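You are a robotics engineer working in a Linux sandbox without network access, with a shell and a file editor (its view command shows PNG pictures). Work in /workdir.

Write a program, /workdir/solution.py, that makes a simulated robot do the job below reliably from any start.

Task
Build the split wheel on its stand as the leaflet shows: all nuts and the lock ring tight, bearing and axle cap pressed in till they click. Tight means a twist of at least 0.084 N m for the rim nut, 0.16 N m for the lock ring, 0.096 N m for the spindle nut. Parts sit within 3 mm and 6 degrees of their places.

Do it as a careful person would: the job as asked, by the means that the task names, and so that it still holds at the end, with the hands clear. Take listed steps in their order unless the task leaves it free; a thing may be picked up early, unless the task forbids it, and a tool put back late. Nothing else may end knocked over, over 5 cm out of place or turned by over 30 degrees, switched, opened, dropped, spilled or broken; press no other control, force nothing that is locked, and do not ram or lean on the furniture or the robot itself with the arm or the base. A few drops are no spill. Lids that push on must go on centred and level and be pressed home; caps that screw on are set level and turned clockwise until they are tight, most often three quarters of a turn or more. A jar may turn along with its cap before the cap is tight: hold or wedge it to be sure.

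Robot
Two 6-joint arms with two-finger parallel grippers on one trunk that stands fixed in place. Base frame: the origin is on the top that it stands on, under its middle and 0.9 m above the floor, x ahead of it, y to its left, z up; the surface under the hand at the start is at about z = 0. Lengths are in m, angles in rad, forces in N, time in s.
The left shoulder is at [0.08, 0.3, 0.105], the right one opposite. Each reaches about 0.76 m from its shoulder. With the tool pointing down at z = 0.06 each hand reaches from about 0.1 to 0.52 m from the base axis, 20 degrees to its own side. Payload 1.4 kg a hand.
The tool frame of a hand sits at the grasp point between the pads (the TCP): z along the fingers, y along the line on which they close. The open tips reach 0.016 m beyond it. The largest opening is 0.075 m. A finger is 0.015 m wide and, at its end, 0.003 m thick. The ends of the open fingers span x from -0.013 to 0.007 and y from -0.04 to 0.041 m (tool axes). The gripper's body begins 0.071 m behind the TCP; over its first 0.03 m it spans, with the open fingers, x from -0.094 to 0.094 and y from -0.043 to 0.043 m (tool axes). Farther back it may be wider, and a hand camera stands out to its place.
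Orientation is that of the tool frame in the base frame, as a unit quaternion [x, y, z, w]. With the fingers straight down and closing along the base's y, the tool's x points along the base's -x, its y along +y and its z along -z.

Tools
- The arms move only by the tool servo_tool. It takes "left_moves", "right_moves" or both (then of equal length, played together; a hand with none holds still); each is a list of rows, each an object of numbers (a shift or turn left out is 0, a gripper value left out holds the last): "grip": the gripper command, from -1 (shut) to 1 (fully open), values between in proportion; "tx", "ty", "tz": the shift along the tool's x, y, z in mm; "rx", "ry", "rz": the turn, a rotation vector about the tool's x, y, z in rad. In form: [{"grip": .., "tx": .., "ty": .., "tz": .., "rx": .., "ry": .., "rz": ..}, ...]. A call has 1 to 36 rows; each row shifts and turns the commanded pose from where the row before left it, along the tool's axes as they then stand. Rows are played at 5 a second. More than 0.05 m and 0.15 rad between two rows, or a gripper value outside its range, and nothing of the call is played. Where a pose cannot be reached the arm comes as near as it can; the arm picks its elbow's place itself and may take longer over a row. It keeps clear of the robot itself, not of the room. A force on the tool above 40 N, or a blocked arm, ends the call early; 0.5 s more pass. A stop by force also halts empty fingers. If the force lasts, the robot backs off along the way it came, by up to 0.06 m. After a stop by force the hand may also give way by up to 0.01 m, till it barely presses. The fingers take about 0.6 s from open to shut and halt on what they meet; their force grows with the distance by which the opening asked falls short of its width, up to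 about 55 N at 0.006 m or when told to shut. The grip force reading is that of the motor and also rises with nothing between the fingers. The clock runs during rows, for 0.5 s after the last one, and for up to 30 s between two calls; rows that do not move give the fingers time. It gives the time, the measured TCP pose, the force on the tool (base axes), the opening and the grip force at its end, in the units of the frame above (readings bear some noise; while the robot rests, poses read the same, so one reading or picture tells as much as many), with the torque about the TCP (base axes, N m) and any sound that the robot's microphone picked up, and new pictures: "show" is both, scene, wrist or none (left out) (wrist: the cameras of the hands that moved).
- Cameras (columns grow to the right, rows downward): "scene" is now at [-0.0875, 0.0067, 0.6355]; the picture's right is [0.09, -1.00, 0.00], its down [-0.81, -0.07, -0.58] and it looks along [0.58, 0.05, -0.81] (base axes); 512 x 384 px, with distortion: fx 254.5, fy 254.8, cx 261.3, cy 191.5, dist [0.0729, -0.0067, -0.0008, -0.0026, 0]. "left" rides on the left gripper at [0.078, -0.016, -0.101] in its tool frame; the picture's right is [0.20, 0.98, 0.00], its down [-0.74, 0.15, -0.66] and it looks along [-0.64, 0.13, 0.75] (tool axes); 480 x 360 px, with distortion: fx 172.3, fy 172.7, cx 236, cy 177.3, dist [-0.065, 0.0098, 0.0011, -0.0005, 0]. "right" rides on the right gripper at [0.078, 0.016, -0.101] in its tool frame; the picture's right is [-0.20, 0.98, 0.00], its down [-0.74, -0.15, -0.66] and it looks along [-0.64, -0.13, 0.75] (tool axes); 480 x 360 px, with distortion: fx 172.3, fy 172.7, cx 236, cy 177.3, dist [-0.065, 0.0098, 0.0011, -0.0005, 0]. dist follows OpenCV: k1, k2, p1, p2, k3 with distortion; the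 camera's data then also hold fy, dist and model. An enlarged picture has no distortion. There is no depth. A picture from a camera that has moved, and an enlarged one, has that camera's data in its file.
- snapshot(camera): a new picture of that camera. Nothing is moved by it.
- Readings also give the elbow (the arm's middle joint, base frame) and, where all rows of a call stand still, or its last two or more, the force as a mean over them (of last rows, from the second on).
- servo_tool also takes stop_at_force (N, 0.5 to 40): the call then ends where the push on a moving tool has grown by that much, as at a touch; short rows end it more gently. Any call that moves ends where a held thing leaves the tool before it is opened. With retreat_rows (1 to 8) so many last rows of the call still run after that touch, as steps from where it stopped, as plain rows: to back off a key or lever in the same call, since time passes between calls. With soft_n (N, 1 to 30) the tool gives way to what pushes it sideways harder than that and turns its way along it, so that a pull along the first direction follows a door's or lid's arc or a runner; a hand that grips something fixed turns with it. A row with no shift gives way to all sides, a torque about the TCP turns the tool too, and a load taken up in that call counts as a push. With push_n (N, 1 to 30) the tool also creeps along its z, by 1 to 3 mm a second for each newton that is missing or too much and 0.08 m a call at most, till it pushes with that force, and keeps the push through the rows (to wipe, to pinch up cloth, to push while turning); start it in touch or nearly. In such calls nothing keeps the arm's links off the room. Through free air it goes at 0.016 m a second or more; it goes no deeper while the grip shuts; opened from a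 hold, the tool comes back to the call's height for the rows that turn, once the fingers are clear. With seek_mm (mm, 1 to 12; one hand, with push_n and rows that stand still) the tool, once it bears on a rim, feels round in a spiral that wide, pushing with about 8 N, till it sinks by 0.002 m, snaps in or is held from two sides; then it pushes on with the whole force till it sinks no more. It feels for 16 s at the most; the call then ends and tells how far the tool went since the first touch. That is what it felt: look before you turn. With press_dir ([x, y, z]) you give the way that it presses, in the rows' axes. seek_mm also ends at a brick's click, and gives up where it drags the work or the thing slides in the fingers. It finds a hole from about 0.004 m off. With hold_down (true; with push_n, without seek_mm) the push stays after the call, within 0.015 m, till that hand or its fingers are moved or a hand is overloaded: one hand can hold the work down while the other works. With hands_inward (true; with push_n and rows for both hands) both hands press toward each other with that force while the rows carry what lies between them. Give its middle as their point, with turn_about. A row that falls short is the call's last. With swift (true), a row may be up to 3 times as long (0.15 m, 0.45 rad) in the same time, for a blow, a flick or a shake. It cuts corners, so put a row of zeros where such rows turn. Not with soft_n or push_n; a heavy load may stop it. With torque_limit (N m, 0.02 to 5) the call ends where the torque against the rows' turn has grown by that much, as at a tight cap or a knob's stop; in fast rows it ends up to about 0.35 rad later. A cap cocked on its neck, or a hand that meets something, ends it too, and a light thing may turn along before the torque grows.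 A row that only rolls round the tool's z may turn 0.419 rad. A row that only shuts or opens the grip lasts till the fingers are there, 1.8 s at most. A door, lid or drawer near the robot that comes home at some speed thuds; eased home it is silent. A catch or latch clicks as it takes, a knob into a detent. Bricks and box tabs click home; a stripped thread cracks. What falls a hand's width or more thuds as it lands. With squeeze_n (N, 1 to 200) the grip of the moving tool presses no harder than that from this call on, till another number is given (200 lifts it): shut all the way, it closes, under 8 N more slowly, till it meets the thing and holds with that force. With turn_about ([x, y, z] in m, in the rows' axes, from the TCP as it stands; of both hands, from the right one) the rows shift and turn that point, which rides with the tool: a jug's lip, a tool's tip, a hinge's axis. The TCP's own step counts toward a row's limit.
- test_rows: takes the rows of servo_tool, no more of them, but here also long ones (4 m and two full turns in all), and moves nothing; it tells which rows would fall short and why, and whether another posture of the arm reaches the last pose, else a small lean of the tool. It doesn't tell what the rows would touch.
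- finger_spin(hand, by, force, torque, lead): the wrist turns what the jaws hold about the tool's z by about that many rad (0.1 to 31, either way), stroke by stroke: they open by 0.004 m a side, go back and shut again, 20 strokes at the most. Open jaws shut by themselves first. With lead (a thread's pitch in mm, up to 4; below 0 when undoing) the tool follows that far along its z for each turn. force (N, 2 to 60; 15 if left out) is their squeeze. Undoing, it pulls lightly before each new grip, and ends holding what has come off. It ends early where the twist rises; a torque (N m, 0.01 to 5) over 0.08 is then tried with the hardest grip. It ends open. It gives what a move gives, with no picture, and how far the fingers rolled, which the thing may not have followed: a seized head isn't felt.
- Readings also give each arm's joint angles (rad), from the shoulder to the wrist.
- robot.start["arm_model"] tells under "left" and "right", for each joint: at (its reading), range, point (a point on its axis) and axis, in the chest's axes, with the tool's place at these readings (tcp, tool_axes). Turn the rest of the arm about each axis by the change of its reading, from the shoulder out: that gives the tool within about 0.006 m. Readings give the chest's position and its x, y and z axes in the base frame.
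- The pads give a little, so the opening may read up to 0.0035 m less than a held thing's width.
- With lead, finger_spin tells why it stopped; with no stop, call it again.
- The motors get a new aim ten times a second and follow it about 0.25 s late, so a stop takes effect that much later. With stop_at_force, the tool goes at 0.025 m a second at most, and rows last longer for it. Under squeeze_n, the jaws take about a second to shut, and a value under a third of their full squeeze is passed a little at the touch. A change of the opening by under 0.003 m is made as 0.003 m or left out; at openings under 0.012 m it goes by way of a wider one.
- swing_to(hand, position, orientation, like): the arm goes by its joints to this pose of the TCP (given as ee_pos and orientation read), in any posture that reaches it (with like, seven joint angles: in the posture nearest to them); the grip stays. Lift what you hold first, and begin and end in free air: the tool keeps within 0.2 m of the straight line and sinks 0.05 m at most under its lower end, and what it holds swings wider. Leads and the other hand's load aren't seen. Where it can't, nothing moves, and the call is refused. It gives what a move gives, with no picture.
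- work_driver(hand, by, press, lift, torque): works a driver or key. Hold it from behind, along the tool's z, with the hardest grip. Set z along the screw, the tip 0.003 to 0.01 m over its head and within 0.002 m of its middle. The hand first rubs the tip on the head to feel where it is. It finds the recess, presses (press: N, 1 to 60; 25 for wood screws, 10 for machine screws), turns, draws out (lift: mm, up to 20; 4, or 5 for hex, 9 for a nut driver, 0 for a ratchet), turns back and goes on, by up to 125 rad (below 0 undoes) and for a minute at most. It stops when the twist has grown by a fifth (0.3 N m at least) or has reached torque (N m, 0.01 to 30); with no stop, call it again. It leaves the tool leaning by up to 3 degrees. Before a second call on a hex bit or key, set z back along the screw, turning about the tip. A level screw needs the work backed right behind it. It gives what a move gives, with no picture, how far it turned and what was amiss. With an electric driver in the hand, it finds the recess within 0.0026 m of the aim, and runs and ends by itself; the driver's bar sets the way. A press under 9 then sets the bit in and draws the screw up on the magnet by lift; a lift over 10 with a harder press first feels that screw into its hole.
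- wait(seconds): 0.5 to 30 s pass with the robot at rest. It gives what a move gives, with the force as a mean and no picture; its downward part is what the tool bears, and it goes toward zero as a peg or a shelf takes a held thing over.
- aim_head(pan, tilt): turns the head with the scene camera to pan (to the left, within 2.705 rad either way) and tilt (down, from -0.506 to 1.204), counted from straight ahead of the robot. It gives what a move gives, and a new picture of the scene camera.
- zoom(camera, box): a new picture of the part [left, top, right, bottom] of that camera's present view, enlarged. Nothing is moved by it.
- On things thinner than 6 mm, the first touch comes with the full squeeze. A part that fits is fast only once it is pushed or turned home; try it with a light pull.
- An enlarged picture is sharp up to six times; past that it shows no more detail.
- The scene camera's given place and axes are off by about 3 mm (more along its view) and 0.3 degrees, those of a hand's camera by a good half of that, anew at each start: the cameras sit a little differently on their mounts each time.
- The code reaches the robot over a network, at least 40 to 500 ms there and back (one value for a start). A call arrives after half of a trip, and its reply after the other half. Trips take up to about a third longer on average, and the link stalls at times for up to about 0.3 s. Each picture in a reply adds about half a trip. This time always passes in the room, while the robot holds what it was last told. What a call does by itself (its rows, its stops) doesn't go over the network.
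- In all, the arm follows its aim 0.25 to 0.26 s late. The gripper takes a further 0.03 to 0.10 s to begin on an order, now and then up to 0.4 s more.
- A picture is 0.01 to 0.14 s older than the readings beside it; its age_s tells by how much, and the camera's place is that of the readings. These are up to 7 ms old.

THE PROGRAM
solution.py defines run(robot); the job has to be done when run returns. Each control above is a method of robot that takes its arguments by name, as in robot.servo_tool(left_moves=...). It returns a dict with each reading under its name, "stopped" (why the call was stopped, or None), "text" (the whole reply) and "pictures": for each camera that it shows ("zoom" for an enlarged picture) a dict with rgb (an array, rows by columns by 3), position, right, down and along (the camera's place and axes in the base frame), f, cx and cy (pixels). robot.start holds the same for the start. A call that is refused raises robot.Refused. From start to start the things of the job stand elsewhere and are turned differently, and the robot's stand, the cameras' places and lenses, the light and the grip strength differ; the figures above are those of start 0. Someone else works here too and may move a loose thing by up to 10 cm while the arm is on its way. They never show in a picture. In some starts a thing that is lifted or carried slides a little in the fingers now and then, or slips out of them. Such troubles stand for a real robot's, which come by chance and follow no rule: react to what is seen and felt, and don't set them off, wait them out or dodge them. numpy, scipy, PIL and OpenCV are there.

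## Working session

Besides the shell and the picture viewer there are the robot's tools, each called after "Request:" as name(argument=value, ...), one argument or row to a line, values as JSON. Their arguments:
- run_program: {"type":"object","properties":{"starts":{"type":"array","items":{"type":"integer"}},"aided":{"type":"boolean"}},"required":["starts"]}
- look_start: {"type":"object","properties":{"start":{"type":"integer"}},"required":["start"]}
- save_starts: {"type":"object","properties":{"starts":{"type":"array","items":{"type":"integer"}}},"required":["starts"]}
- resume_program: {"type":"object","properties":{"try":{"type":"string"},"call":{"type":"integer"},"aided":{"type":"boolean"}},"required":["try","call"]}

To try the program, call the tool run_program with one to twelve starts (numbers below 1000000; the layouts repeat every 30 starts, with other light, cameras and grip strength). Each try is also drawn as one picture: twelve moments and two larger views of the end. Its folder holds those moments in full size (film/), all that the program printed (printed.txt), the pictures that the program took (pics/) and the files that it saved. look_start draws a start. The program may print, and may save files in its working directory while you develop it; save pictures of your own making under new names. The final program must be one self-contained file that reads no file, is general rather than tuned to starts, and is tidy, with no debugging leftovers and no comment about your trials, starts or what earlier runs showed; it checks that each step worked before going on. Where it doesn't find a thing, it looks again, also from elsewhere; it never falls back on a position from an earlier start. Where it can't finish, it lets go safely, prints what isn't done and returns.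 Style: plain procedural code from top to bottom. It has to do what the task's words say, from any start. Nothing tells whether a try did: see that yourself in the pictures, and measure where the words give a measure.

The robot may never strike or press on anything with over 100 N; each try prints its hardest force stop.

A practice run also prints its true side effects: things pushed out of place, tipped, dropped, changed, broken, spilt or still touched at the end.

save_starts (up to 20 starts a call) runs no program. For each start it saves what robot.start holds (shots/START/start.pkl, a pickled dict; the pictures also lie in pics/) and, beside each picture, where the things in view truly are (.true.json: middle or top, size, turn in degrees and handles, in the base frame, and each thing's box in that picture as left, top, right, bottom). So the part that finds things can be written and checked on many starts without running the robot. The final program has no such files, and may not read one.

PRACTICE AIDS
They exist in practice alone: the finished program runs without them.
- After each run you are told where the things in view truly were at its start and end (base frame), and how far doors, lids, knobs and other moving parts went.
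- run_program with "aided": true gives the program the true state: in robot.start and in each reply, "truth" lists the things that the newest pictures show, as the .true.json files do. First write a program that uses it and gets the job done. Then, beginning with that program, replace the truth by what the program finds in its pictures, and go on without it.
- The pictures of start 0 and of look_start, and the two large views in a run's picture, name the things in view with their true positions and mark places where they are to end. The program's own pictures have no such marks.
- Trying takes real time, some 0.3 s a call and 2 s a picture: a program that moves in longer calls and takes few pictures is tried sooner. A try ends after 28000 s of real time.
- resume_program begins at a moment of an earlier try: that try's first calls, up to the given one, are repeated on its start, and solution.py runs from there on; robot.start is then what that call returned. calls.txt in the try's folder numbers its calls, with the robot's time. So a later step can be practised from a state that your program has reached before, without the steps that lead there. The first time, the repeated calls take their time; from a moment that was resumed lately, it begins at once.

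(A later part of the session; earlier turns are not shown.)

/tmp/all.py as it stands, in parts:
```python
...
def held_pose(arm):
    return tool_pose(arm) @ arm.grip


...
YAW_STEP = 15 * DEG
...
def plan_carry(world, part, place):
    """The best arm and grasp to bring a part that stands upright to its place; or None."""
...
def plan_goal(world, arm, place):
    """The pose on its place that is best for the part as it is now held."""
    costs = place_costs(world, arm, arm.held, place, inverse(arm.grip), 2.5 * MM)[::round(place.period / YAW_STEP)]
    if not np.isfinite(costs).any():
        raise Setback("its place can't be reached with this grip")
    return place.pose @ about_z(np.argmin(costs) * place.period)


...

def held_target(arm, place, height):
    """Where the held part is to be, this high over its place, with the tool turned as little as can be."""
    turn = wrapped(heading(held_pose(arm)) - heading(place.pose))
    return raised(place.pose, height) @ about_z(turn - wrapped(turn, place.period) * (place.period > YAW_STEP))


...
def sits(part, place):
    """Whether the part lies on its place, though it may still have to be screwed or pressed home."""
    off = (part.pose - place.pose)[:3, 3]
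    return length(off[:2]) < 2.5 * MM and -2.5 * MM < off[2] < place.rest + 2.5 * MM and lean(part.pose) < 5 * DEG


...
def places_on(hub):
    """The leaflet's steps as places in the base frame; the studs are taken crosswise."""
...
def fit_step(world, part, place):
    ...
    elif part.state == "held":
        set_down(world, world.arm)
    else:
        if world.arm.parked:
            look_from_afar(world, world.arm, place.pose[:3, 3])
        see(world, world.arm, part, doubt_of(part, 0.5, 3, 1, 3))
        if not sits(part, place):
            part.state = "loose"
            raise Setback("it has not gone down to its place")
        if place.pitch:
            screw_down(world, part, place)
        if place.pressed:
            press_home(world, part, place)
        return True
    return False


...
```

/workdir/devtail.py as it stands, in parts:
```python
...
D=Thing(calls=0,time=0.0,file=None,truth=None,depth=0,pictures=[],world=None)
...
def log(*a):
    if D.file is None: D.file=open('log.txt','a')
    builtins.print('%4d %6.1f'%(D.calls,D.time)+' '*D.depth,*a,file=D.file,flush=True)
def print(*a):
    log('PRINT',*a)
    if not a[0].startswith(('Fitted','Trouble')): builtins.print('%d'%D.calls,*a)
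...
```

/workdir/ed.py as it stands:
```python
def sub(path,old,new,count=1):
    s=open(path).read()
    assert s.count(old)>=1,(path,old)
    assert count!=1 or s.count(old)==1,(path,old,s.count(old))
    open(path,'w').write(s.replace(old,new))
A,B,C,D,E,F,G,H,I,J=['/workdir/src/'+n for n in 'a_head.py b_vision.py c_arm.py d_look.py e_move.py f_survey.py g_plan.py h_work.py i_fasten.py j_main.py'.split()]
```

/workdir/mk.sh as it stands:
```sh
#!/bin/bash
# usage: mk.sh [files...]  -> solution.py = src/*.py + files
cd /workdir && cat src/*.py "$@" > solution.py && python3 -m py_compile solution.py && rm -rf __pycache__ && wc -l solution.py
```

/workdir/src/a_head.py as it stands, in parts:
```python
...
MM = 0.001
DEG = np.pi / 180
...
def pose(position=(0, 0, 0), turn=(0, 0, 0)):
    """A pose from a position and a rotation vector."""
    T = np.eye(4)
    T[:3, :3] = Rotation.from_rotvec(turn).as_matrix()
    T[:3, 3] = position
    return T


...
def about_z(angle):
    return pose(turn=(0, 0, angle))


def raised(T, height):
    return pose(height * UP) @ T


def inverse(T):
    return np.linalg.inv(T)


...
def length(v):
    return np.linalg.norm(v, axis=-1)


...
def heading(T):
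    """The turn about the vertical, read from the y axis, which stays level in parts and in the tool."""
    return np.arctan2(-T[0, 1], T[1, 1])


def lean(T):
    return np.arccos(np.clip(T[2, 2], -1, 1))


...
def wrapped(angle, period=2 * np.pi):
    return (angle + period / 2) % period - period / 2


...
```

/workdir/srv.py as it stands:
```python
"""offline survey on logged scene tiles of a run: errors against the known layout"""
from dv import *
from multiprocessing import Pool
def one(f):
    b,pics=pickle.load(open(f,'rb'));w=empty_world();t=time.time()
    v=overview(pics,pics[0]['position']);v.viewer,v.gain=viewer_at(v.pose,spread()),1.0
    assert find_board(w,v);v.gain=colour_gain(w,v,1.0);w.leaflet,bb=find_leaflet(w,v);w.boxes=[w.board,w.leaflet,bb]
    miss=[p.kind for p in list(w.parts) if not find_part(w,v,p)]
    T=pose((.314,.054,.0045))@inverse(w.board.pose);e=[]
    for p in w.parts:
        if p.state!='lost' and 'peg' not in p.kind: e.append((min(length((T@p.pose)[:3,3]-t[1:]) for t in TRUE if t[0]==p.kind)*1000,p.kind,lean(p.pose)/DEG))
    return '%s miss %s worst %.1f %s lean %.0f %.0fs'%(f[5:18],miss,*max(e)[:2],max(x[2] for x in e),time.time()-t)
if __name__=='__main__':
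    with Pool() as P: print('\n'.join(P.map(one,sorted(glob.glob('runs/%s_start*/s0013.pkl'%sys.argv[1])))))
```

```bash
cd /workdir; export OMP_NUM_THREADS=1 OPENBLAS_NUM_THREADS=1; python3 - <<'EOF'
exec(open('ed.py').read())
sub(H,'''def held_target(arm, place, height):
    """Where the held part is to be, this high over its place, with the tool turned as little as can be."""
    turn = wrapped(heading(held_pose(arm)) - heading(place.pose))
    return raised(place.pose, height) @ about_z(turn - wrapped(turn, place.period) * (place.period > YAW_STEP))
''','''def turn_from(T, place):
    """How far a part in this pose is turned from how the leaflet shows it, where that matters."""
    return wrapped(heading(T) - heading(place.pose), place.period) * (place.period > YAW_STEP)


def held_target(arm, place, height):
    """Where the held part is to be, this high over its place, with the tool turned as little as can be."""
    T = held_pose(arm)
    return raised(place.pose, height) @ about_z(heading(T) - heading(place.pose) - turn_from(T, place))
''')
sub(H,'''    return length(off[:2]) < 2.5 * MM and -2.5 * MM < off[2] < place.rest + 2.5 * MM and lean(part.pose) < 5 * DEG
''','''    return (length(off[:2]) < 2.5 * MM and -2.5 * MM < off[2] < place.rest + 2.5 * MM
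            and max(lean(part.pose), abs(turn_from(part.pose, place))) < 5 * DEG)
''')
sub(J,'it has not gone down to its place','it does not sit on its place')
EOF
cat > /tmp/pl.py <<'EOF'
import sys;sys.path.insert(0,'/workdir')
from dv import *
import re
for s in map(int,sys.argv[1:]):
    d='runs/016_start%d/'%s
    n=[int(l.split()[0]) for l in open(d+'log.txt') if 'CHECKPOINT brake rotor' in l][0]
    w=pickle.load(open(d+'cp%04d.pkl'%n,'rb'));r=[p for p in w.parts if p.kind=='brake rotor'][0]
    place=[p for p in places_on(w.hub.pose) if p.kind=='brake rotor'][0];out=[]
    for per in(15,60):
        place.period=per*DEG;p=plan_carry(w,r,place)
        if not p: out.append('NONE');continue
        a=p.arm;keep=a.held,a.grip;a.held,a.grip,r.state=r,inverse(p.grasp),'held';g=plan_goal(w,a,place);a.held,a.grip=keep;r.state='loose'
        out.append('%s cost %.1f pitch %.0f take yaw %.0f put yaw %.0f'%(a.name,p.cost,lean(p.grasp@pose(turn=(0,np.pi,0)))/DEG,heading(r.pose@p.grasp)/DEG,heading(g@p.grasp)/DEG))
    print(s,' | '.join(out),flush=True)
EOF
python3 /tmp/pl.py 30 31 32 33 34 35 36 37 38 39 40 41; python3 srv.py 016
```

```text
30 left cost 3.2 pitch 42 take yaw -75 put yaw -45 | left cost 3.2 pitch 42 take yaw -60 put yaw -60
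31 left cost 3.2 pitch 42 take yaw -75 put yaw -45 | left cost 3.3 pitch 42 take yaw -60 put yaw -60
32 left cost 3.2 pitch 42 take yaw -75 put yaw -45 | left cost 3.2 pitch 42 take yaw -60 put yaw -60
33 left cost 3.2 pitch 42 take yaw -75 put yaw -45 | left cost 3.2 pitch 42 take yaw -60 put yaw -60
34 left cost 3.2 pitch 42 take yaw -75 put yaw -45 | left cost 3.2 pitch 42 take yaw -75 put yaw -15
35 left cost 3.2 pitch 42 take yaw -60 put yaw -30 | left cost 3.2 pitch 42 take yaw -75 put yaw -15
36 left cost 3.2 pitch 42 take yaw -75 put yaw -45 | left cost 3.2 pitch 42 take yaw -60 put yaw -60
37 left cost 3.2 pitch 42 take yaw -75 put yaw -45 | left cost 3.2 pitch 42 take yaw -75 put yaw -15
38 right cost 2.8 pitch 22 take yaw -15 put yaw 60 | right cost 2.8 pitch 22 take yaw -15 put yaw 45
39 right cost 2.8 pitch 22 take yaw -15 put yaw 60 | right cost 2.8 pitch 22 take yaw -15 put yaw 45
40 left cost 3.2 pitch 42 take yaw -75 put yaw -45 | left cost 3.2 pitch 42 take yaw -60 put yaw -60
41 right cost 2.9 pitch 22 take yaw -15 put yaw 60 | right cost 2.9 pitch 22 take yaw -15 put yaw 45
016_start30/s miss [] worst 0.6 disc spacer lean 0 11s
016_start31/s miss [] worst 0.5 axle spacer lean 0 14s
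016_start32/s miss [] worst 0.7 wide washer lean 0 11s
016_start33/s miss [] worst 0.6 disc spacer lean 0 12s
016_start34/s miss [] worst 1.1 wide washer lean 0 11s
016_start35/s miss [] worst 1.1 wide washer lean 0 11s
016_start36/s miss [] worst 0.4 wide washer lean 0 11s
016_start37/s miss [] worst 0.4 disc spacer lean 0 11s
016_start38/s miss [] worst 0.5 wide washer lean 0 11s
016_start39/s miss [] worst 0.5 wide washer lean 0 12s
016_start40/s miss [] worst 1.0 wide washer lean 0 11s
016_start41/s miss [] worst 0.5 spacer tube lean 0 11s
```

```bash
cd /workdir; export OMP_NUM_THREADS=1 OPENBLAS_NUM_THREADS=1; cat > exp7.py <<'EOF'

_persist7,_deliver7=persist,deliver
def persist(world,step,part,place):
    if part.kind in('outer rim','disc spacer','brake rotor'): _persist7(world,step,part,place)
def deliver(world,arm,place):
    keep=place.pose
    if place.kind=='brake rotor' and D.start%3==0 and not getattr(D,'spoilt',False):
        D.spoilt=True;place.pose=keep@about_z((9 if D.start%2 else -22)*DEG);log('MISTURNED on purpose')
    try: _deliver7(world,arm,place)
    finally: place.pose=keep
EOF
./mk.sh devtail.py exp7.py; python3 mock.py 3 | tail -2; grep "RESULT\|Trouble\|MISTURN\|CRASH" /tmp/mock3/log.txt
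```

```text
2383 solution.py
end 103 148.60000000000002
sim time 148.60000000000002 cpu 24.116851806640625
  43   55.6 RESULT outer rim [0.00 0.00 0.00 0.00 0.00 0.00] 
  62   84.4 RESULT disc spacer [0.00 0.00 0.00 0.00 0.00 30.0] 
  69   95.8 MISTURNED on purpose
  81  113.8 PRINT Trouble with the brake rotor: it does not sit on its place.
 102  143.0 RESULT brake rotor [0.00 0.00 0.00 0.00 0.00 0.00] 
```

Request:
run_program(
  starts=[8,9,10,11,12,13,14,15,16,17,18,19],
  aided=true,
)

```text
start 8: the program ran to its end; ended at 197 s after 101 calls; force stops 0; side effects: none; picture: runs/017_start8/film.png
truly, at the start (base frame, m): solid tyre middle [0.324, 0.294, 0.028], turned -90.0 degrees; outer rim middle [0.352, -0.178, 0.019], turned -90.0 degrees; rim washer middle [0.272, 0.422, 0.019], turned -90.0 degrees; rim washer middle [0.312, 0.422, 0.019], turned -90.0 degrees; rim washer middle [0.352, 0.422, 0.019], turned -90.0 degrees; disc spacer middle [0.244, -0.01, 0.013], turned -90.0 degrees; brake rotor middle [0.262, -0.279, 0.024], turned -90.0 degrees; spacer tube middle [0.24, -0.158, 0.028], turned -90.0 degrees; axle spacer middle [0.308, -0.07, 0.014], turned -90.0 degrees; wide washer middle [0.23, 0.176, 0.02], turned -90.0 degrees; rim nut middle [0.36, -0.062, 0.014], turned -90.0 degrees; rim nut middle [0.402, -0.018, 0.014], turned -90.0 degrees; rim nut middle [0.402, -0.062, 0.014], turned -90.0 degrees; lock ring middle [0.244, -0.08, 0.014], turned -90.0 degrees; hub bearing middle [0.308, -0.022, 0.013], turned -90.0 degrees; spindle nut middle [0.219, 0.114, 0.014], turned -90.0 degrees
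truly, at the end (base frame, m): solid tyre middle [0.324, 0.294, 0.028], turned -90.0 degrees; outer rim middle [0.315, 0.092, 0.069], turned -90.0 degrees; rim washer middle [0.272, 0.422, 0.019], turned -90.0 degrees; rim washer middle [0.312, 0.422, 0.019], turned -90.0 degrees; rim washer middle [0.352, 0.422, 0.019], turned -90.0 degrees; disc spacer middle [0.314, 0.092, 0.082], turned -30.0 degrees; brake rotor middle [0.314, 0.092, 0.091], turned -92.0 degrees; spacer tube middle [0.24, -0.158, 0.028], turned -90.0 degrees; axle spacer middle [0.308, -0.07, 0.014], turned -90.0 degrees; wide washer middle [0.23, 0.176, 0.02], turned -90.0 degrees; rim nut middle [0.402, -0.018, 0.014], turned -90.0 degrees; lock ring middle [0.244, -0.08, 0.014], turned -90.0 degrees; hub bearing middle [0.308, -0.022, 0.013], turned -90.0 degrees; spindle nut middle [0.219, 0.114, 0.014], turned -90.0 degrees; axle cap middle [0.402, 0.186, 0.016], turned -90.0 degrees; wheel hub bearing middle [0.26, -0.56, 0.041], slid to 0.0 (shut 0.0, open 0.007)
truly, parts that move: wheel hub bearing slides from 0 (shut) to 7 (open) mm: 0 at the start, 0 to 0 on the way, 0 at the end
end 101 196.5

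start 9: the program ran to its end; ended at 173 s after 108 calls; force stops 0; side effects: none; picture: runs/017_start9/film.png
truly, at the start (base frame, m): solid tyre middle [0.324, 0.294, 0.028], turned -90.0 degrees; outer rim middle [0.352, -0.178, 0.019], turned -90.0 degrees; rim washer middle [0.272, 0.422, 0.019], turned -90.0 degrees; rim washer middle [0.312, 0.422, 0.019], turned -90.0 degrees; rim washer middle [0.352, 0.422, 0.019], turned -90.0 degrees; rim washer middle [0.392, 0.422, 0.019], turned -90.0 degrees; disc spacer middle [0.244, -0.01, 0.013], turned -90.0 degrees; brake rotor middle [0.262, -0.279, 0.024], turned -90.0 degrees; spacer tube middle [0.24, -0.158, 0.028], turned -90.0 degrees; axle spacer middle [0.308, -0.07, 0.014], turned -90.0 degrees; wide washer middle [0.23, 0.176, 0.02], turned -90.0 degrees; rim nut middle [0.36, -0.018, 0.014], turned -90.0 degrees; rim nut middle [0.36, -0.062, 0.014], turned -90.0 degrees; rim nut middle [0.402, -0.018, 0.014], turned -90.0 degrees; rim nut middle [0.402, -0.062, 0.014], turned -90.0 degrees; lock ring middle [0.244, -0.08, 0.014], turned -90.0 degrees
truly, at the end (base frame, m): solid tyre middle [0.324, 0.294, 0.028], turned -90.0 degrees; outer rim middle [0.314, 0.092, 0.069], turned -90.0 degrees; rim washer middle [0.272, 0.422, 0.019], turned -90.0 degrees; rim washer middle [0.312, 0.422, 0.019], turned -90.0 degrees; rim washer middle [0.352, 0.422, 0.019], turned -90.0 degrees; rim washer middle [0.392, 0.422, 0.019], turned -90.0 degrees; brake rotor middle [0.314, 0.092, 0.091], turned -90.0 degrees; spacer tube middle [0.24, -0.158, 0.028], turned -90.0 degrees; axle spacer middle [0.308, -0.07, 0.014], turned -90.0 degrees; wide washer middle [0.23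, 0.176, 0.02], turned -90.0 degrees; rim nut middle [0.36, -0.018, 0.014], turned -90.0 degrees; rim nut middle [0.36, -0.062, 0.014], turned -90.0 degrees; rim nut middle [0.402, -0.018, 0.014], turned -90.0 degrees; rim nut middle [0.402, -0.062, 0.014], turned -90.0 degrees; lock ring middle [0.244, -0.08, 0.014], turned -90.0 degrees; hub bearing middle [0.308, -0.022, 0.013], turned -90.0 degrees
end 108 172.6

start 10: the program ran to its end; ended at 153 s after 85 calls; force stops 0; side effects: none; picture: runs/017_start10/film.png
truly, at the start (base frame, m): solid tyre middle [0.324, 0.294, 0.028], turned -90.0 degrees; outer rim middle [0.352, -0.178, 0.019], turned -90.0 degrees; rim washer middle [0.272, 0.422, 0.019], turned -90.0 degrees; rim washer middle [0.312, 0.422, 0.019], turned -90.0 degrees; rim washer middle [0.352, 0.422, 0.019], turned -90.0 degrees; rim washer middle [0.392, 0.422, 0.019], turned -90.0 degrees; disc spacer middle [0.244, -0.01, 0.013], turned -90.0 degrees; brake rotor middle [0.262, -0.279, 0.024], turned -90.0 degrees; spacer tube middle [0.24, -0.158, 0.028], turned -90.0 degrees; wide washer middle [0.23, 0.176, 0.02], turned -90.0 degrees; rim nut middle [0.36, -0.018, 0.014], turned -90.0 degrees; rim nut middle [0.36, -0.062, 0.014], turned -90.0 degrees; rim nut middle [0.402, -0.018, 0.014], turned -90.0 degrees; rim nut middle [0.402, -0.062, 0.014], turned -90.0 degrees; lock ring middle [0.244, -0.08, 0.014], turned -90.0 degrees; hub bearing middle [0.308, -0.022, 0.013], turned -90.0 degrees
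truly, at the end (base frame, m): solid tyre middle [0.324, 0.294, 0.028], turned -90.0 degrees; outer rim middle [0.314, 0.092, 0.069], turned -90.0 degrees; rim washer middle [0.272, 0.422, 0.019], turned -90.0 degrees; rim washer middle [0.312, 0.422, 0.019], turned -90.0 degrees; rim washer middle [0.352, 0.422, 0.019], turned -90.0 degrees; rim washer middle [0.392, 0.422, 0.019], turned -90.0 degrees; disc spacer middle [0.314, 0.093, 0.082], turned -60.0 degrees; brake rotor middle [0.314, 0.092, 0.091], turned -92.0 degrees; spacer tube middle [0.24, -0.158, 0.028], turned -90.0 degrees; axle spacer middle [0.308, -0.07, 0.014], turned -90.0 degrees; wide washer middle [0.23, 0.176, 0.02], turned -90.0 degrees; rim nut middle [0.402, -0.018, 0.014], turned -90.0 degrees; rim nut middle [0.402, -0.062, 0.014], turned -90.0 degrees; lock ring middle [0.244, -0.08, 0.014], turned -90.0 degrees; hub bearing middle [0.308, -0.022, 0.013], turned -90.0 degrees; spindle nut middle [0.219, 0.114, 0.014], turned -90.0 degrees
end 85 152.5

start 11: the program ran to its end; ended at 185 s after 99 calls; force stops 0; side effects: none; picture: runs/017_start11/film.png
truly, at the start (base frame, m): solid tyre middle [0.324, 0.294, 0.028], turned -90.0 degrees; outer rim middle [0.352, -0.178, 0.019], turned -90.0 degrees; rim washer middle [0.272, 0.422, 0.019], turned -90.0 degrees; rim washer middle [0.312, 0.422, 0.019], turned -90.0 degrees; rim washer middle [0.352, 0.422, 0.019], turned -90.0 degrees; disc spacer middle [0.244, -0.01, 0.013], turned -90.0 degrees; brake rotor middle [0.262, -0.279, 0.024], turned -90.0 degrees; spacer tube middle [0.24, -0.158, 0.028], turned -90.0 degrees; axle spacer middle [0.308, -0.07, 0.014], turned -90.0 degrees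; wide washer middle [0.23, 0.176, 0.02], turned -90.0 degrees; rim nut middle [0.36, -0.018, 0.014], turned -90.0 degrees; rim nut middle [0.36, -0.062, 0.014], turned -90.0 degrees; rim nut middle [0.402, -0.018, 0.014], turned -90.0 degrees; rim nut middle [0.402, -0.062, 0.014], turned -90.0 degrees; lock ring middle [0.244, -0.08, 0.014], turned -90.0 degrees; hub bearing middle [0.308, -0.022, 0.013], turned -90.0 degrees
truly, at the end (base frame, m): solid tyre middle [0.324, 0.294, 0.028], turned -90.0 degrees; outer rim middle [0.314, 0.092, 0.069], turned -90.0 degrees; rim washer middle [0.272, 0.422, 0.019], turned -90.0 degrees; rim washer middle [0.312, 0.422, 0.019], turned -90.0 degrees; rim washer middle [0.352, 0.422, 0.019], turned -90.0 degrees; disc spacer middle [0.314, 0.093, 0.082], turned -15.0 degrees; brake rotor middle [0.313, 0.092, 0.091], turned -30.0 degrees; spacer tube middle [0.24, -0.158, 0.028], turned -90.0 degrees; axle spacer middle [0.308, -0.07, 0.014], turned -90.0 degrees; wide washer middle [0.23, 0.176, 0.02], turned -90.0 degrees; rim nut middle [0.36, -0.062, 0.014], turned -90.0 degrees; rim nut middle [0.402, -0.018, 0.014], turned -90.0 degrees; rim nut middle [0.402, -0.062, 0.014], turned -90.0 degrees; lock ring middle [0.244, -0.08, 0.014], turned -90.0 degrees; hub bearing middle [0.308, -0.022, 0.013], turned -90.0 degrees; spindle nut middle [0.219, 0.114, 0.014], turned -90.0 degrees
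end 99 185.0

start 12: the program ran to its end; ended at 203 s after 118 calls; force stops 0; side effects: none; picture: runs/017_start12/film.png
truly, at the start (base frame, m): solid tyre middle [0.324, 0.294, 0.028], turned -90.0 degrees; outer rim middle [0.352, -0.178, 0.019], turned -90.0 degrees; rim washer middle [0.272, 0.422, 0.019], turned -90.0 degrees; rim washer middle [0.312, 0.422, 0.019], turned -90.0 degrees; rim washer middle [0.352, 0.422, 0.019], turned -90.0 degrees; disc spacer middle [0.244, -0.01, 0.013], turned -90.0 degrees; brake rotor middle [0.262, -0.279, 0.024], turned -90.0 degrees; spacer tube middle [0.24, -0.158, 0.028], turned -90.0 degrees; axle spacer middle [0.308, -0.07, 0.014], turned -90.0 degrees; wide washer middle [0.23, 0.176, 0.02], turned -90.0 degrees; rim nut middle [0.36, -0.062, 0.014], turned -90.0 degrees; rim nut middle [0.402, -0.018, 0.014], turned -90.0 degrees; rim nut middle [0.402, -0.062, 0.014], turned -90.0 degrees; lock ring middle [0.244, -0.08, 0.014], turned -90.0 degrees; hub bearing middle [0.308, -0.022, 0.013], turned -90.0 degrees; spindle nut middle [0.219, 0.114, 0.014], turned -90.0 degrees
truly, at the end (base frame, m): solid tyre middle [0.324, 0.294, 0.028], turned -90.0 degrees; outer rim middle [0.313, 0.092, 0.069], turned -90.0 degrees; rim washer middle [0.272, 0.422, 0.019], turned -90.0 degrees; rim washer middle [0.312, 0.422, 0.019], turned -90.0 degrees; rim washer middle [0.352, 0.422, 0.019], turned -90.0 degrees; disc spacer middle [0.313, 0.093, 0.082], turned -60.0 degrees; brake rotor middle [0.314, 0.092, 0.091], turned -30.0 degrees; spacer tube middle [0.24, -0.158, 0.028], turned -90.0 degrees; axle spacer middle [0.308, -0.07, 0.014], turned -90.0 degrees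; wide washer middle [0.23, 0.176, 0.02], turned -90.0 degrees; rim nut middle [0.36, -0.018, 0.014], turned -90.0 degrees; rim nut middle [0.36, -0.062, 0.014], turned -90.0 degrees; rim nut middle [0.402, -0.018, 0.014], turned -90.0 degrees; rim nut middle [0.402, -0.062, 0.014], turned -90.0 degrees; lock ring middle [0.244, -0.08, 0.014], turned -90.0 degrees; hub bearing middle [0.308, -0.022, 0.013], turned -90.0 degrees
end 118 203.2

start 13: the program ran to its end; ended at 178 s after 95 calls; force stops 0; side effects: none; picture: runs/017_start13/film.png
truly, at the start (base frame, m): solid tyre middle [0.324, 0.294, 0.028], turned -90.0 degrees; outer rim middle [0.352, -0.178, 0.019], turned -90.0 degrees; rim washer middle [0.272, 0.422, 0.019], turned -90.0 degrees; rim washer middle [0.312, 0.422, 0.019], turned -90.0 degrees; rim washer middle [0.352, 0.422, 0.019], turned -90.0 degrees; disc spacer middle [0.244, -0.01, 0.013], turned -90.0 degrees; brake rotor middle [0.262, -0.279, 0.024], turned -90.0 degrees; spacer tube middle [0.24, -0.158, 0.028], turned -90.0 degrees; axle spacer middle [0.308, -0.07, 0.014], turned -90.0 degrees; wide washer middle [0.23, 0.176, 0.02], turned -90.0 degrees; rim nut middle [0.36, -0.062, 0.014], turned -90.0 degrees; rim nut middle [0.402, -0.018, 0.014], turned -90.0 degrees; rim nut middle [0.402, -0.062, 0.014], turned -90.0 degrees; lock ring middle [0.244, -0.08, 0.014], turned -90.0 degrees; hub bearing middle [0.308, -0.022, 0.013], turned -90.0 degrees; spindle nut middle [0.219, 0.114, 0.014], turned -90.0 degrees
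truly, at the end (base frame, m): solid tyre middle [0.324, 0.294, 0.028], turned -90.0 degrees; outer rim middle [0.313, 0.092, 0.069], turned -90.0 degrees; rim washer middle [0.272, 0.422, 0.019], turned -90.0 degrees; rim washer middle [0.312, 0.422, 0.019], turned -90.0 degrees; rim washer middle [0.352, 0.422, 0.019], turned -90.0 degrees; disc spacer middle [0.314, 0.092, 0.082], turned -59.0 degrees; brake rotor middle [0.314, 0.092, 0.091], turned -29.0 degrees; spacer tube middle [0.24, -0.158, 0.028], turned -90.0 degrees; axle spacer middle [0.308, -0.07, 0.014], turned -90.0 degrees; wide washer middle [0.23, 0.176, 0.02], turned -90.0 degrees; rim nut middle [0.402, -0.018, 0.014], turned -90.0 degrees; rim nut middle [0.402, -0.062, 0.014], turned -90.0 degrees; lock ring middle [0.244, -0.08, 0.014], turned -90.0 degrees; hub bearing middle [0.308, -0.022, 0.013], turned -90.0 degrees; spindle nut middle [0.219, 0.114, 0.014], turned -90.0 degrees; axle cap middle [0.402, 0.186, 0.016], turned -90.0 degrees
end 95 178.2

start 14: the program ran to its end; ended at 219 s after 110 calls; force stops 0; side effects: none; picture: runs/017_start14/film.png
truly, at the start (base frame, m): solid tyre middle [0.324, 0.294, 0.028], turned -90.0 degrees; outer rim middle [0.352, -0.178, 0.019], turned -90.0 degrees; rim washer middle [0.272, 0.422, 0.019], turned -90.0 degrees; rim washer middle [0.312, 0.422, 0.019], turned -90.0 degrees; rim washer middle [0.352, 0.422, 0.019], turned -90.0 degrees; rim washer middle [0.392, 0.422, 0.019], turned -90.0 degrees; disc spacer middle [0.244, -0.01, 0.013], turned -90.0 degrees; brake rotor middle [0.262, -0.279, 0.024], turned -90.0 degrees; spacer tube middle [0.24, -0.158, 0.028], turned -90.0 degrees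; axle spacer middle [0.308, -0.07, 0.014], turned -90.0 degrees; wide washer middle [0.23, 0.176, 0.02], turned -90.0 degrees; rim nut middle [0.36, -0.062, 0.014], turned -90.0 degrees; rim nut middle [0.402, -0.018, 0.014], turned -90.0 degrees; rim nut middle [0.402, -0.062, 0.014], turned -90.0 degrees; lock ring middle [0.244, -0.08, 0.014], turned -90.0 degrees; hub bearing middle [0.308, -0.022, 0.013], turned -90.0 degrees
truly, at the end (base frame, m): solid tyre middle [0.324, 0.294, 0.028], turned -90.0 degrees; outer rim middle [0.315, 0.092, 0.069], turned -90.0 degrees; rim washer middle [0.272, 0.422, 0.019], turned -90.0 degrees; rim washer middle [0.312, 0.422, 0.019], turned -90.0 degrees; rim washer middle [0.352, 0.422, 0.019], turned -90.0 degrees; rim washer middle [0.392, 0.422, 0.019], turned -90.0 degrees; disc spacer middle [0.315, 0.092, 0.082], turned -59.0 degrees; brake rotor middle [0.315, 0.092, 0.091], turned -92.0 degrees; spacer tube middle [0.24, -0.158, 0.028], turned -90.0 degrees; axle spacer middle [0.308, -0.07, 0.014], turned -90.0 degrees; wide washer middle [0.23, 0.176, 0.02], turned -90.0 degrees; rim nut middle [0.402, -0.018, 0.014], turned -90.0 degrees; rim nut middle [0.402, -0.062, 0.014], turned -90.0 degrees; lock ring middle [0.244, -0.08, 0.014], turned -90.0 degrees; hub bearing middle [0.308, -0.022, 0.013], turned -90.0 degrees; spindle nut middle [0.219, 0.114, 0.014], turned -90.0 degrees
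end 110 218.7

start 15: the program ran to its end; ended at 199 s after 110 calls; force stops 0; side effects: none; picture: runs/017_start15/film.png
truly, at the start (base frame, m): solid tyre middle [0.324, 0.294, 0.028], turned -90.0 degrees; outer rim middle [0.352, -0.178, 0.019], turned -90.0 degrees; rim washer middle [0.272, 0.422, 0.019], turned -90.0 degrees; rim washer middle [0.312, 0.422, 0.019], turned -90.0 degrees; rim washer middle [0.352, 0.422, 0.019], turned -90.0 degrees; rim washer middle [0.392, 0.422, 0.019], turned -90.0 degrees; disc spacer middle [0.244, -0.01, 0.013], turned -90.0 degrees; brake rotor middle [0.262, -0.279, 0.024], turned -90.0 degrees; spacer tube middle [0.24, -0.158, 0.028], turned -90.0 degrees; axle spacer middle [0.308, -0.07, 0.014], turned -90.0 degrees; wide washer middle [0.23, 0.176, 0.02], turned -90.0 degrees; rim nut middle [0.36, -0.018, 0.014], turned -90.0 degrees; rim nut middle [0.36, -0.062, 0.014], turned -90.0 degrees; rim nut middle [0.402, -0.018, 0.014], turned -90.0 degrees; rim nut middle [0.402, -0.062, 0.014], turned -90.0 degrees; lock ring middle [0.244, -0.08, 0.014], turned -90.0 degrees
truly, at the end (base frame, m): solid tyre middle [0.324, 0.294, 0.028], turned -90.0 degrees; outer rim middle [0.314, 0.093, 0.069], turned -90.0 degrees; rim washer middle [0.272, 0.422, 0.019], turned -90.0 degrees; rim washer middle [0.312, 0.422, 0.019], turned -90.0 degrees; rim washer middle [0.352, 0.422, 0.019], turned -90.0 degrees; rim washer middle [0.392, 0.422, 0.019], turned -90.0 degrees; brake rotor middle [0.314, 0.092, 0.091], turned -90.0 degrees; spacer tube middle [0.24, -0.158, 0.028], turned -90.0 degrees; axle spacer middle [0.308, -0.07, 0.014], turned -90.0 degrees; wide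 washer middle [0.23, 0.176, 0.02], turned -90.0 degrees; rim nut middle [0.36, -0.018, 0.014], turned -90.0 degrees; rim nut middle [0.402, -0.018, 0.014], turned -90.0 degrees; rim nut middle [0.402, -0.062, 0.014], turned -90.0 degrees; lock ring middle [0.244, -0.08, 0.014], turned -90.0 degrees; hub bearing middle [0.308, -0.022, 0.013], turned -90.0 degrees; spindle nut middle [0.219, 0.114, 0.014], turned -90.0 degrees
end 110 198.9

start 16: the program ran to its end; ended at 196 s after 105 calls; force stops 0; side effects: none; picture: runs/017_start16/film.png
truly, at the start (base frame, m): solid tyre middle [0.324, 0.294, 0.028], turned -90.0 degrees; outer rim middle [0.352, -0.178, 0.019], turned -90.0 degrees; rim washer middle [0.272, 0.422, 0.019], turned -90.0 degrees; rim washer middle [0.312, 0.422, 0.019], turned -90.0 degrees; rim washer middle [0.352, 0.422, 0.019], turned -90.0 degrees; disc spacer middle [0.244, -0.01, 0.013], turned -90.0 degrees; brake rotor middle [0.262, -0.279, 0.024], turned -90.0 degrees; spacer tube middle [0.24, -0.158, 0.028], turned -90.0 degrees; axle spacer middle [0.308, -0.07, 0.014], turned -90.0 degrees; wide washer middle [0.23, 0.176, 0.02], turned -90.0 degrees; rim nut middle [0.36, -0.062, 0.014], turned -90.0 degrees; rim nut middle [0.402, -0.018, 0.014], turned -90.0 degrees; rim nut middle [0.402, -0.062, 0.014], turned -90.0 degrees; lock ring middle [0.244, -0.08, 0.014], turned -90.0 degrees; hub bearing middle [0.308, -0.022, 0.013], turned -90.0 degrees; spindle nut middle [0.219, 0.114, 0.014], turned -90.0 degrees
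truly, at the end (base frame, m): solid tyre middle [0.324, 0.294, 0.028], turned -90.0 degrees; outer rim middle [0.314, 0.092, 0.069], turned -90.0 degrees; rim washer middle [0.272, 0.422, 0.019], turned -90.0 degrees; rim washer middle [0.312, 0.422, 0.019], turned -90.0 degrees; rim washer middle [0.352, 0.422, 0.019], turned -90.0 degrees; disc spacer middle [0.314, 0.092, 0.082], turned -45.0 degrees; brake rotor middle [0.314, 0.092, 0.091], turned -92.0 degrees; spacer tube middle [0.24, -0.158, 0.028], turned -90.0 degrees; axle spacer middle [0.308, -0.07, 0.014], turned -90.0 degrees; wide washer middle [0.23, 0.176, 0.02], turned -90.0 degrees; rim nut middle [0.402, -0.018, 0.014], turned -90.0 degrees; lock ring middle [0.244, -0.08, 0.014], turned -90.0 degrees; hub bearing middle [0.308, -0.022, 0.013], turned -90.0 degrees; spindle nut middle [0.219, 0.114, 0.014], turned -90.0 degrees; axle cap middle [0.402, 0.186, 0.016], turned -90.0 degrees; wheel hub bearing middle [0.26, -0.56, 0.041], slid to 0.0 (shut 0.0, open 0.007)
truly, parts that move: wheel hub bearing slides from 0 (shut) to 7 (open) mm: 0 at the start, 0 to 0 on the way, 0 at the end
end 105 195.9

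start 17: the program ran to its end; ended at 151 s after 97 calls; force stops 0; side effects: none; picture: runs/017_start17/film.png
truly, at the start (base frame, m): solid tyre middle [0.324, 0.294, 0.028], turned -90.0 degrees; outer rim middle [0.352, -0.178, 0.019], turned -90.0 degrees; rim washer middle [0.272, 0.422, 0.019], turned -90.0 degrees; rim washer middle [0.312, 0.422, 0.019], turned -90.0 degrees; rim washer middle [0.352, 0.422, 0.019], turned -90.0 degrees; rim washer middle [0.392, 0.422, 0.019], turned -90.0 degrees; disc spacer middle [0.244, -0.01, 0.013], turned -90.0 degrees; brake rotor middle [0.262, -0.279, 0.024], turned -90.0 degrees; spacer tube middle [0.24, -0.158, 0.028], turned -90.0 degrees; axle spacer middle [0.308, -0.07, 0.014], turned -90.0 degrees; wide washer middle [0.23, 0.176, 0.02], turned -90.0 degrees; rim nut middle [0.36, -0.018, 0.014], turned -90.0 degrees; rim nut middle [0.36, -0.062, 0.014], turned -90.0 degrees; rim nut middle [0.402, -0.018, 0.014], turned -90.0 degrees; rim nut middle [0.402, -0.062, 0.014], turned -90.0 degrees; lock ring middle [0.244, -0.08, 0.014], turned -90.0 degrees
truly, at the end (base frame, m): solid tyre middle [0.324, 0.294, 0.028], turned -90.0 degrees; outer rim middle [0.314, 0.092, 0.069], turned -90.0 degrees; rim washer middle [0.272, 0.422, 0.019], turned -90.0 degrees; rim washer middle [0.312, 0.422, 0.019], turned -90.0 degrees; rim washer middle [0.352, 0.422, 0.019], turned -90.0 degrees; rim washer middle [0.392, 0.422, 0.019], turned -90.0 degrees; disc spacer middle [0.313, 0.092, 0.082], turned -60.0 degrees; brake rotor middle [0.314, 0.092, 0.091], turned -91.0 degrees; spacer tube middle [0.24, -0.158, 0.028], turned -90.0 degrees; axle spacer middle [0.308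, -0.07, 0.014], turned -90.0 degrees; wide washer middle [0.23, 0.176, 0.02], turned -90.0 degrees; rim nut middle [0.402, -0.018, 0.014], turned -90.0 degrees; rim nut middle [0.402, -0.062, 0.014], turned -90.0 degrees; lock ring middle [0.244, -0.08, 0.014], turned -90.0 degrees; hub bearing middle [0.308, -0.022, 0.013], turned -90.0 degrees; spindle nut middle [0.219, 0.114, 0.014], turned -90.0 degrees
end 97 151.3

start 18: the program ran to its end; ended at 197 s after 112 calls; force stops 0; side effects: none; picture: runs/017_start18/film.png
truly, at the start (base frame, m): solid tyre middle [0.324, 0.294, 0.028], turned -90.0 degrees; outer rim middle [0.352, -0.178, 0.019], turned -90.0 degrees; rim washer middle [0.272, 0.422, 0.019], turned -90.0 degrees; rim washer middle [0.312, 0.422, 0.019], turned -90.0 degrees; rim washer middle [0.352, 0.422, 0.019], turned -90.0 degrees; disc spacer middle [0.244, -0.01, 0.013], turned -90.0 degrees; brake rotor middle [0.262, -0.279, 0.024], turned -90.0 degrees; spacer tube middle [0.24, -0.158, 0.028], turned -90.0 degrees; axle spacer middle [0.308, -0.07, 0.014], turned -90.0 degrees; wide washer middle [0.23, 0.176, 0.02], turned -90.0 degrees; rim nut middle [0.36, -0.018, 0.014], turned -90.0 degrees; rim nut middle [0.36, -0.062, 0.014], turned -90.0 degrees; rim nut middle [0.402, -0.018, 0.014], turned -90.0 degrees; rim nut middle [0.402, -0.062, 0.014], turned -90.0 degrees; lock ring middle [0.244, -0.08, 0.014], turned -90.0 degrees; hub bearing middle [0.308, -0.022, 0.013], turned -90.0 degrees
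truly, at the end (base frame, m): solid tyre middle [0.324, 0.294, 0.028], turned -90.0 degrees; outer rim middle [0.314, 0.092, 0.069], turned -90.0 degrees; rim washer middle [0.272, 0.422, 0.019], turned -90.0 degrees; rim washer middle [0.312, 0.422, 0.019], turned -90.0 degrees; rim washer middle [0.352, 0.422, 0.019], turned -90.0 degrees; brake rotor middle [0.314, 0.092, 0.091], turned -30.0 degrees; spacer tube middle [0.24, -0.158, 0.028], turned -90.0 degrees; axle spacer middle [0.308, -0.07, 0.014], turned -90.0 degrees; wide washer middle [0.23, 0.176, 0.02], turned -90.0 degrees; rim nut middle [0.36, -0.018, 0.014], turned -90.0 degrees; rim nut middle [0.36, -0.062, 0.014], turned -90.0 degrees; rim nut middle [0.402, -0.018, 0.014], turned -90.0 degrees; rim nut middle [0.402, -0.062, 0.014], turned -90.0 degrees; lock ring middle [0.244, -0.08, 0.014], turned -90.0 degrees; hub bearing middle [0.308, -0.022, 0.013], turned -90.0 degrees; spindle nut middle [0.219, 0.114, 0.014], turned -90.0 degrees
end 112 196.6

start 19: the program ran to its end; ended at 173 s after 97 calls; force stops 0; side effects: none; picture: runs/017_start19/film.png
truly, at the start (base frame, m): solid tyre middle [0.324, 0.294, 0.028], turned -90.0 degrees; outer rim middle [0.352, -0.178, 0.019], turned -90.0 degrees; rim washer middle [0.272, 0.422, 0.019], turned -90.0 degrees; rim washer middle [0.312, 0.422, 0.019], turned -90.0 degrees; rim washer middle [0.352, 0.422, 0.019], turned -90.0 degrees; disc spacer middle [0.244, -0.01, 0.013], turned -90.0 degrees; brake rotor middle [0.262, -0.279, 0.024], turned -90.0 degrees; spacer tube middle [0.24, -0.158, 0.028], turned -90.0 degrees; axle spacer middle [0.308, -0.07, 0.014], turned -90.0 degrees; wide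 washer middle [0.23, 0.176, 0.02], turned -90.0 degrees; rim nut middle [0.36, -0.018, 0.014], turned -90.0 degrees; rim nut middle [0.36, -0.062, 0.014], turned -90.0 degrees; rim nut middle [0.402, -0.018, 0.014], turned -90.0 degrees; rim nut middle [0.402, -0.062, 0.014], turned -90.0 degrees; lock ring middle [0.244, -0.08, 0.014], turned -90.0 degrees; hub bearing middle [0.308, -0.022, 0.013], turned -90.0 degrees
truly, at the end (base frame, m): solid tyre middle [0.324, 0.294, 0.028], turned -90.0 degrees; outer rim middle [0.314, 0.092, 0.069], turned -90.0 degrees; rim washer middle [0.272, 0.422, 0.019], turned -90.0 degrees; rim washer middle [0.312, 0.422, 0.019], turned -90.0 degrees; rim washer middle [0.352, 0.422, 0.019], turned -90.0 degrees; disc spacer middle [0.313, 0.092, 0.082], turned -3.0 degrees; brake rotor middle [0.315, 0.092, 0.091], turned -30.0 degrees; spacer tube middle [0.24, -0.158, 0.028], turned -90.0 degrees; axle spacer middle [0.308, -0.07, 0.014], turned -90.0 degrees; wide washer middle [0.23, 0.176, 0.02], turned -90.0 degrees; rim nut middle [0.36, -0.018, 0.014], turned -90.0 degrees; rim nut middle [0.36, -0.062, 0.014], turned -90.0 degrees; rim nut middle [0.402, -0.018, 0.014], turned -90.0 degrees; rim nut middle [0.402, -0.062, 0.014], turned -90.0 degrees; lock ring middle [0.244, -0.08, 0.014], turned -90.0 degrees; hub bearing middle [0.308, -0.022, 0.013], turned -90.0 degrees
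end 97 172.6
```

```bash
cd /workdir; export OMP_NUM_THREADS=1 OPENBLAS_NUM_THREADS=1; python3 an.py 017 | cut -c1-230 | grep "==\|rotor\|\["; grep -l CRASH runs/017_*/log.txt
```

```text
== runs/017_start8
  79  148 brake rotor   42s look10 hi1 lu2 l42/3.3
== runs/017_start9
  67  109 brake rotor   59s look18 hi2 lu4 l42/3.2 [86 it does not sit on its place] l10/1.1
== runs/017_start10
  65  114 brake rotor   32s look9 hi1 lu2 l42/3.2
== runs/017_start11
  71  128 brake rotor   51s look13 hi1 lu2 l42/3.2
== runs/017_start12
  67  113 brake rotor   84s look23 hi2 lu4 l42/3.2 [92 it does not sit on its place] l10/0.9
== runs/017_start13
  69  127 brake rotor   45s look12 hi1 lu2 l42/3.2
== runs/017_start14
  80  153 brake rotor   59s look14 hi1 lu2 feel1 l42/3.3
== runs/017_start15
  67  119 brake rotor   74s look19 hi2 lu4 l42/3.2 [86 it does not sit on its place] l0/0.5
== runs/017_start16
  77  140 brake rotor   50s look13 hi1 lu2 l42/3.2
== runs/017_start17
  73  109 brake rotor   36s look11 hi1 lu2 l42/3.2
== runs/017_start18
  65  113 brake rotor   78s look21 hi2 lu4 l42/3.2 [86 it does not sit on its place] l10/1.0
== runs/017_start19
  69  117 brake rotor   50s look13 hi1 lu2 feel1 l42/3.2
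```

```bash
cd /workdir; grep -h -o "heard[^|]*" runs/016_*/log.txt | sort | uniq -c; ./mk.sh; awk 'length>120' solution.py | wc -l; grep -n "open(\|pickle\|dev only\|truth\|TODO" solution.py; tail -32 solution.py; rm -rf src_v7; cp -r src src_v7; cp solution.py final_v1.py; md5sum solution.py
```

```text
     24 heard: snap
2252 solution.py
0
            try:
                if arm.held:
                    set_down(world, arm)
                park(world, arm)
            except TROUBLES as trouble:
                print(f"Trouble with the {arm.name} hand: {trouble}.")
                back_off(world, arm)


def run(robot):
    todo = places_on(np.eye(4))
    kinds = ["hub"] + sorted((place.kind for place in todo), key=list(SHAPES).index)
    world = Thing(robot=robot, arms=[make_arm(robot.start, name) for name in ("left", "right")],
                  parts=[Thing(kind=kind, pose=None, state="lost", misses=[], searched=[]) for kind in kinds],
                  boxes=[], scene_error=np.eye(4), scene_gain=1.0, clicks=0)
    world.hub, world.arm = world.parts[0], world.arms[0]
    try:
        survey(world)
        todo = places_on(world.hub.pose)
        call_up(world, nearest_arm(world, world.hub.pose[:3, 3]))
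        for part in [part for part in world.parts if part.state == "loose" and in_the_way(world, part)]:
            persist(world, clear_step, part, next(place for place in todo if place.kind == part.kind))
        while todo:
            place = todo[0]
            place.clicks = world.clicks
            spares = [part for part in world.parts if part.kind == place.kind and part.state != "placed"]
            persist(world, fit_step, min(spares, key=lambda part: part.state == "lost"), place)
            print(f"Fitted the {place.kind}{place.remark}.")
            todo.pop(0)
    except TROUBLES as trouble:
        print(f"Stopped: {trouble}. Not done: {', '.join(place.kind for place in todo)}.")
    put_away(world)
54ff0fd2c4b4e02f783cbe9138bedfbd  solution.py
```

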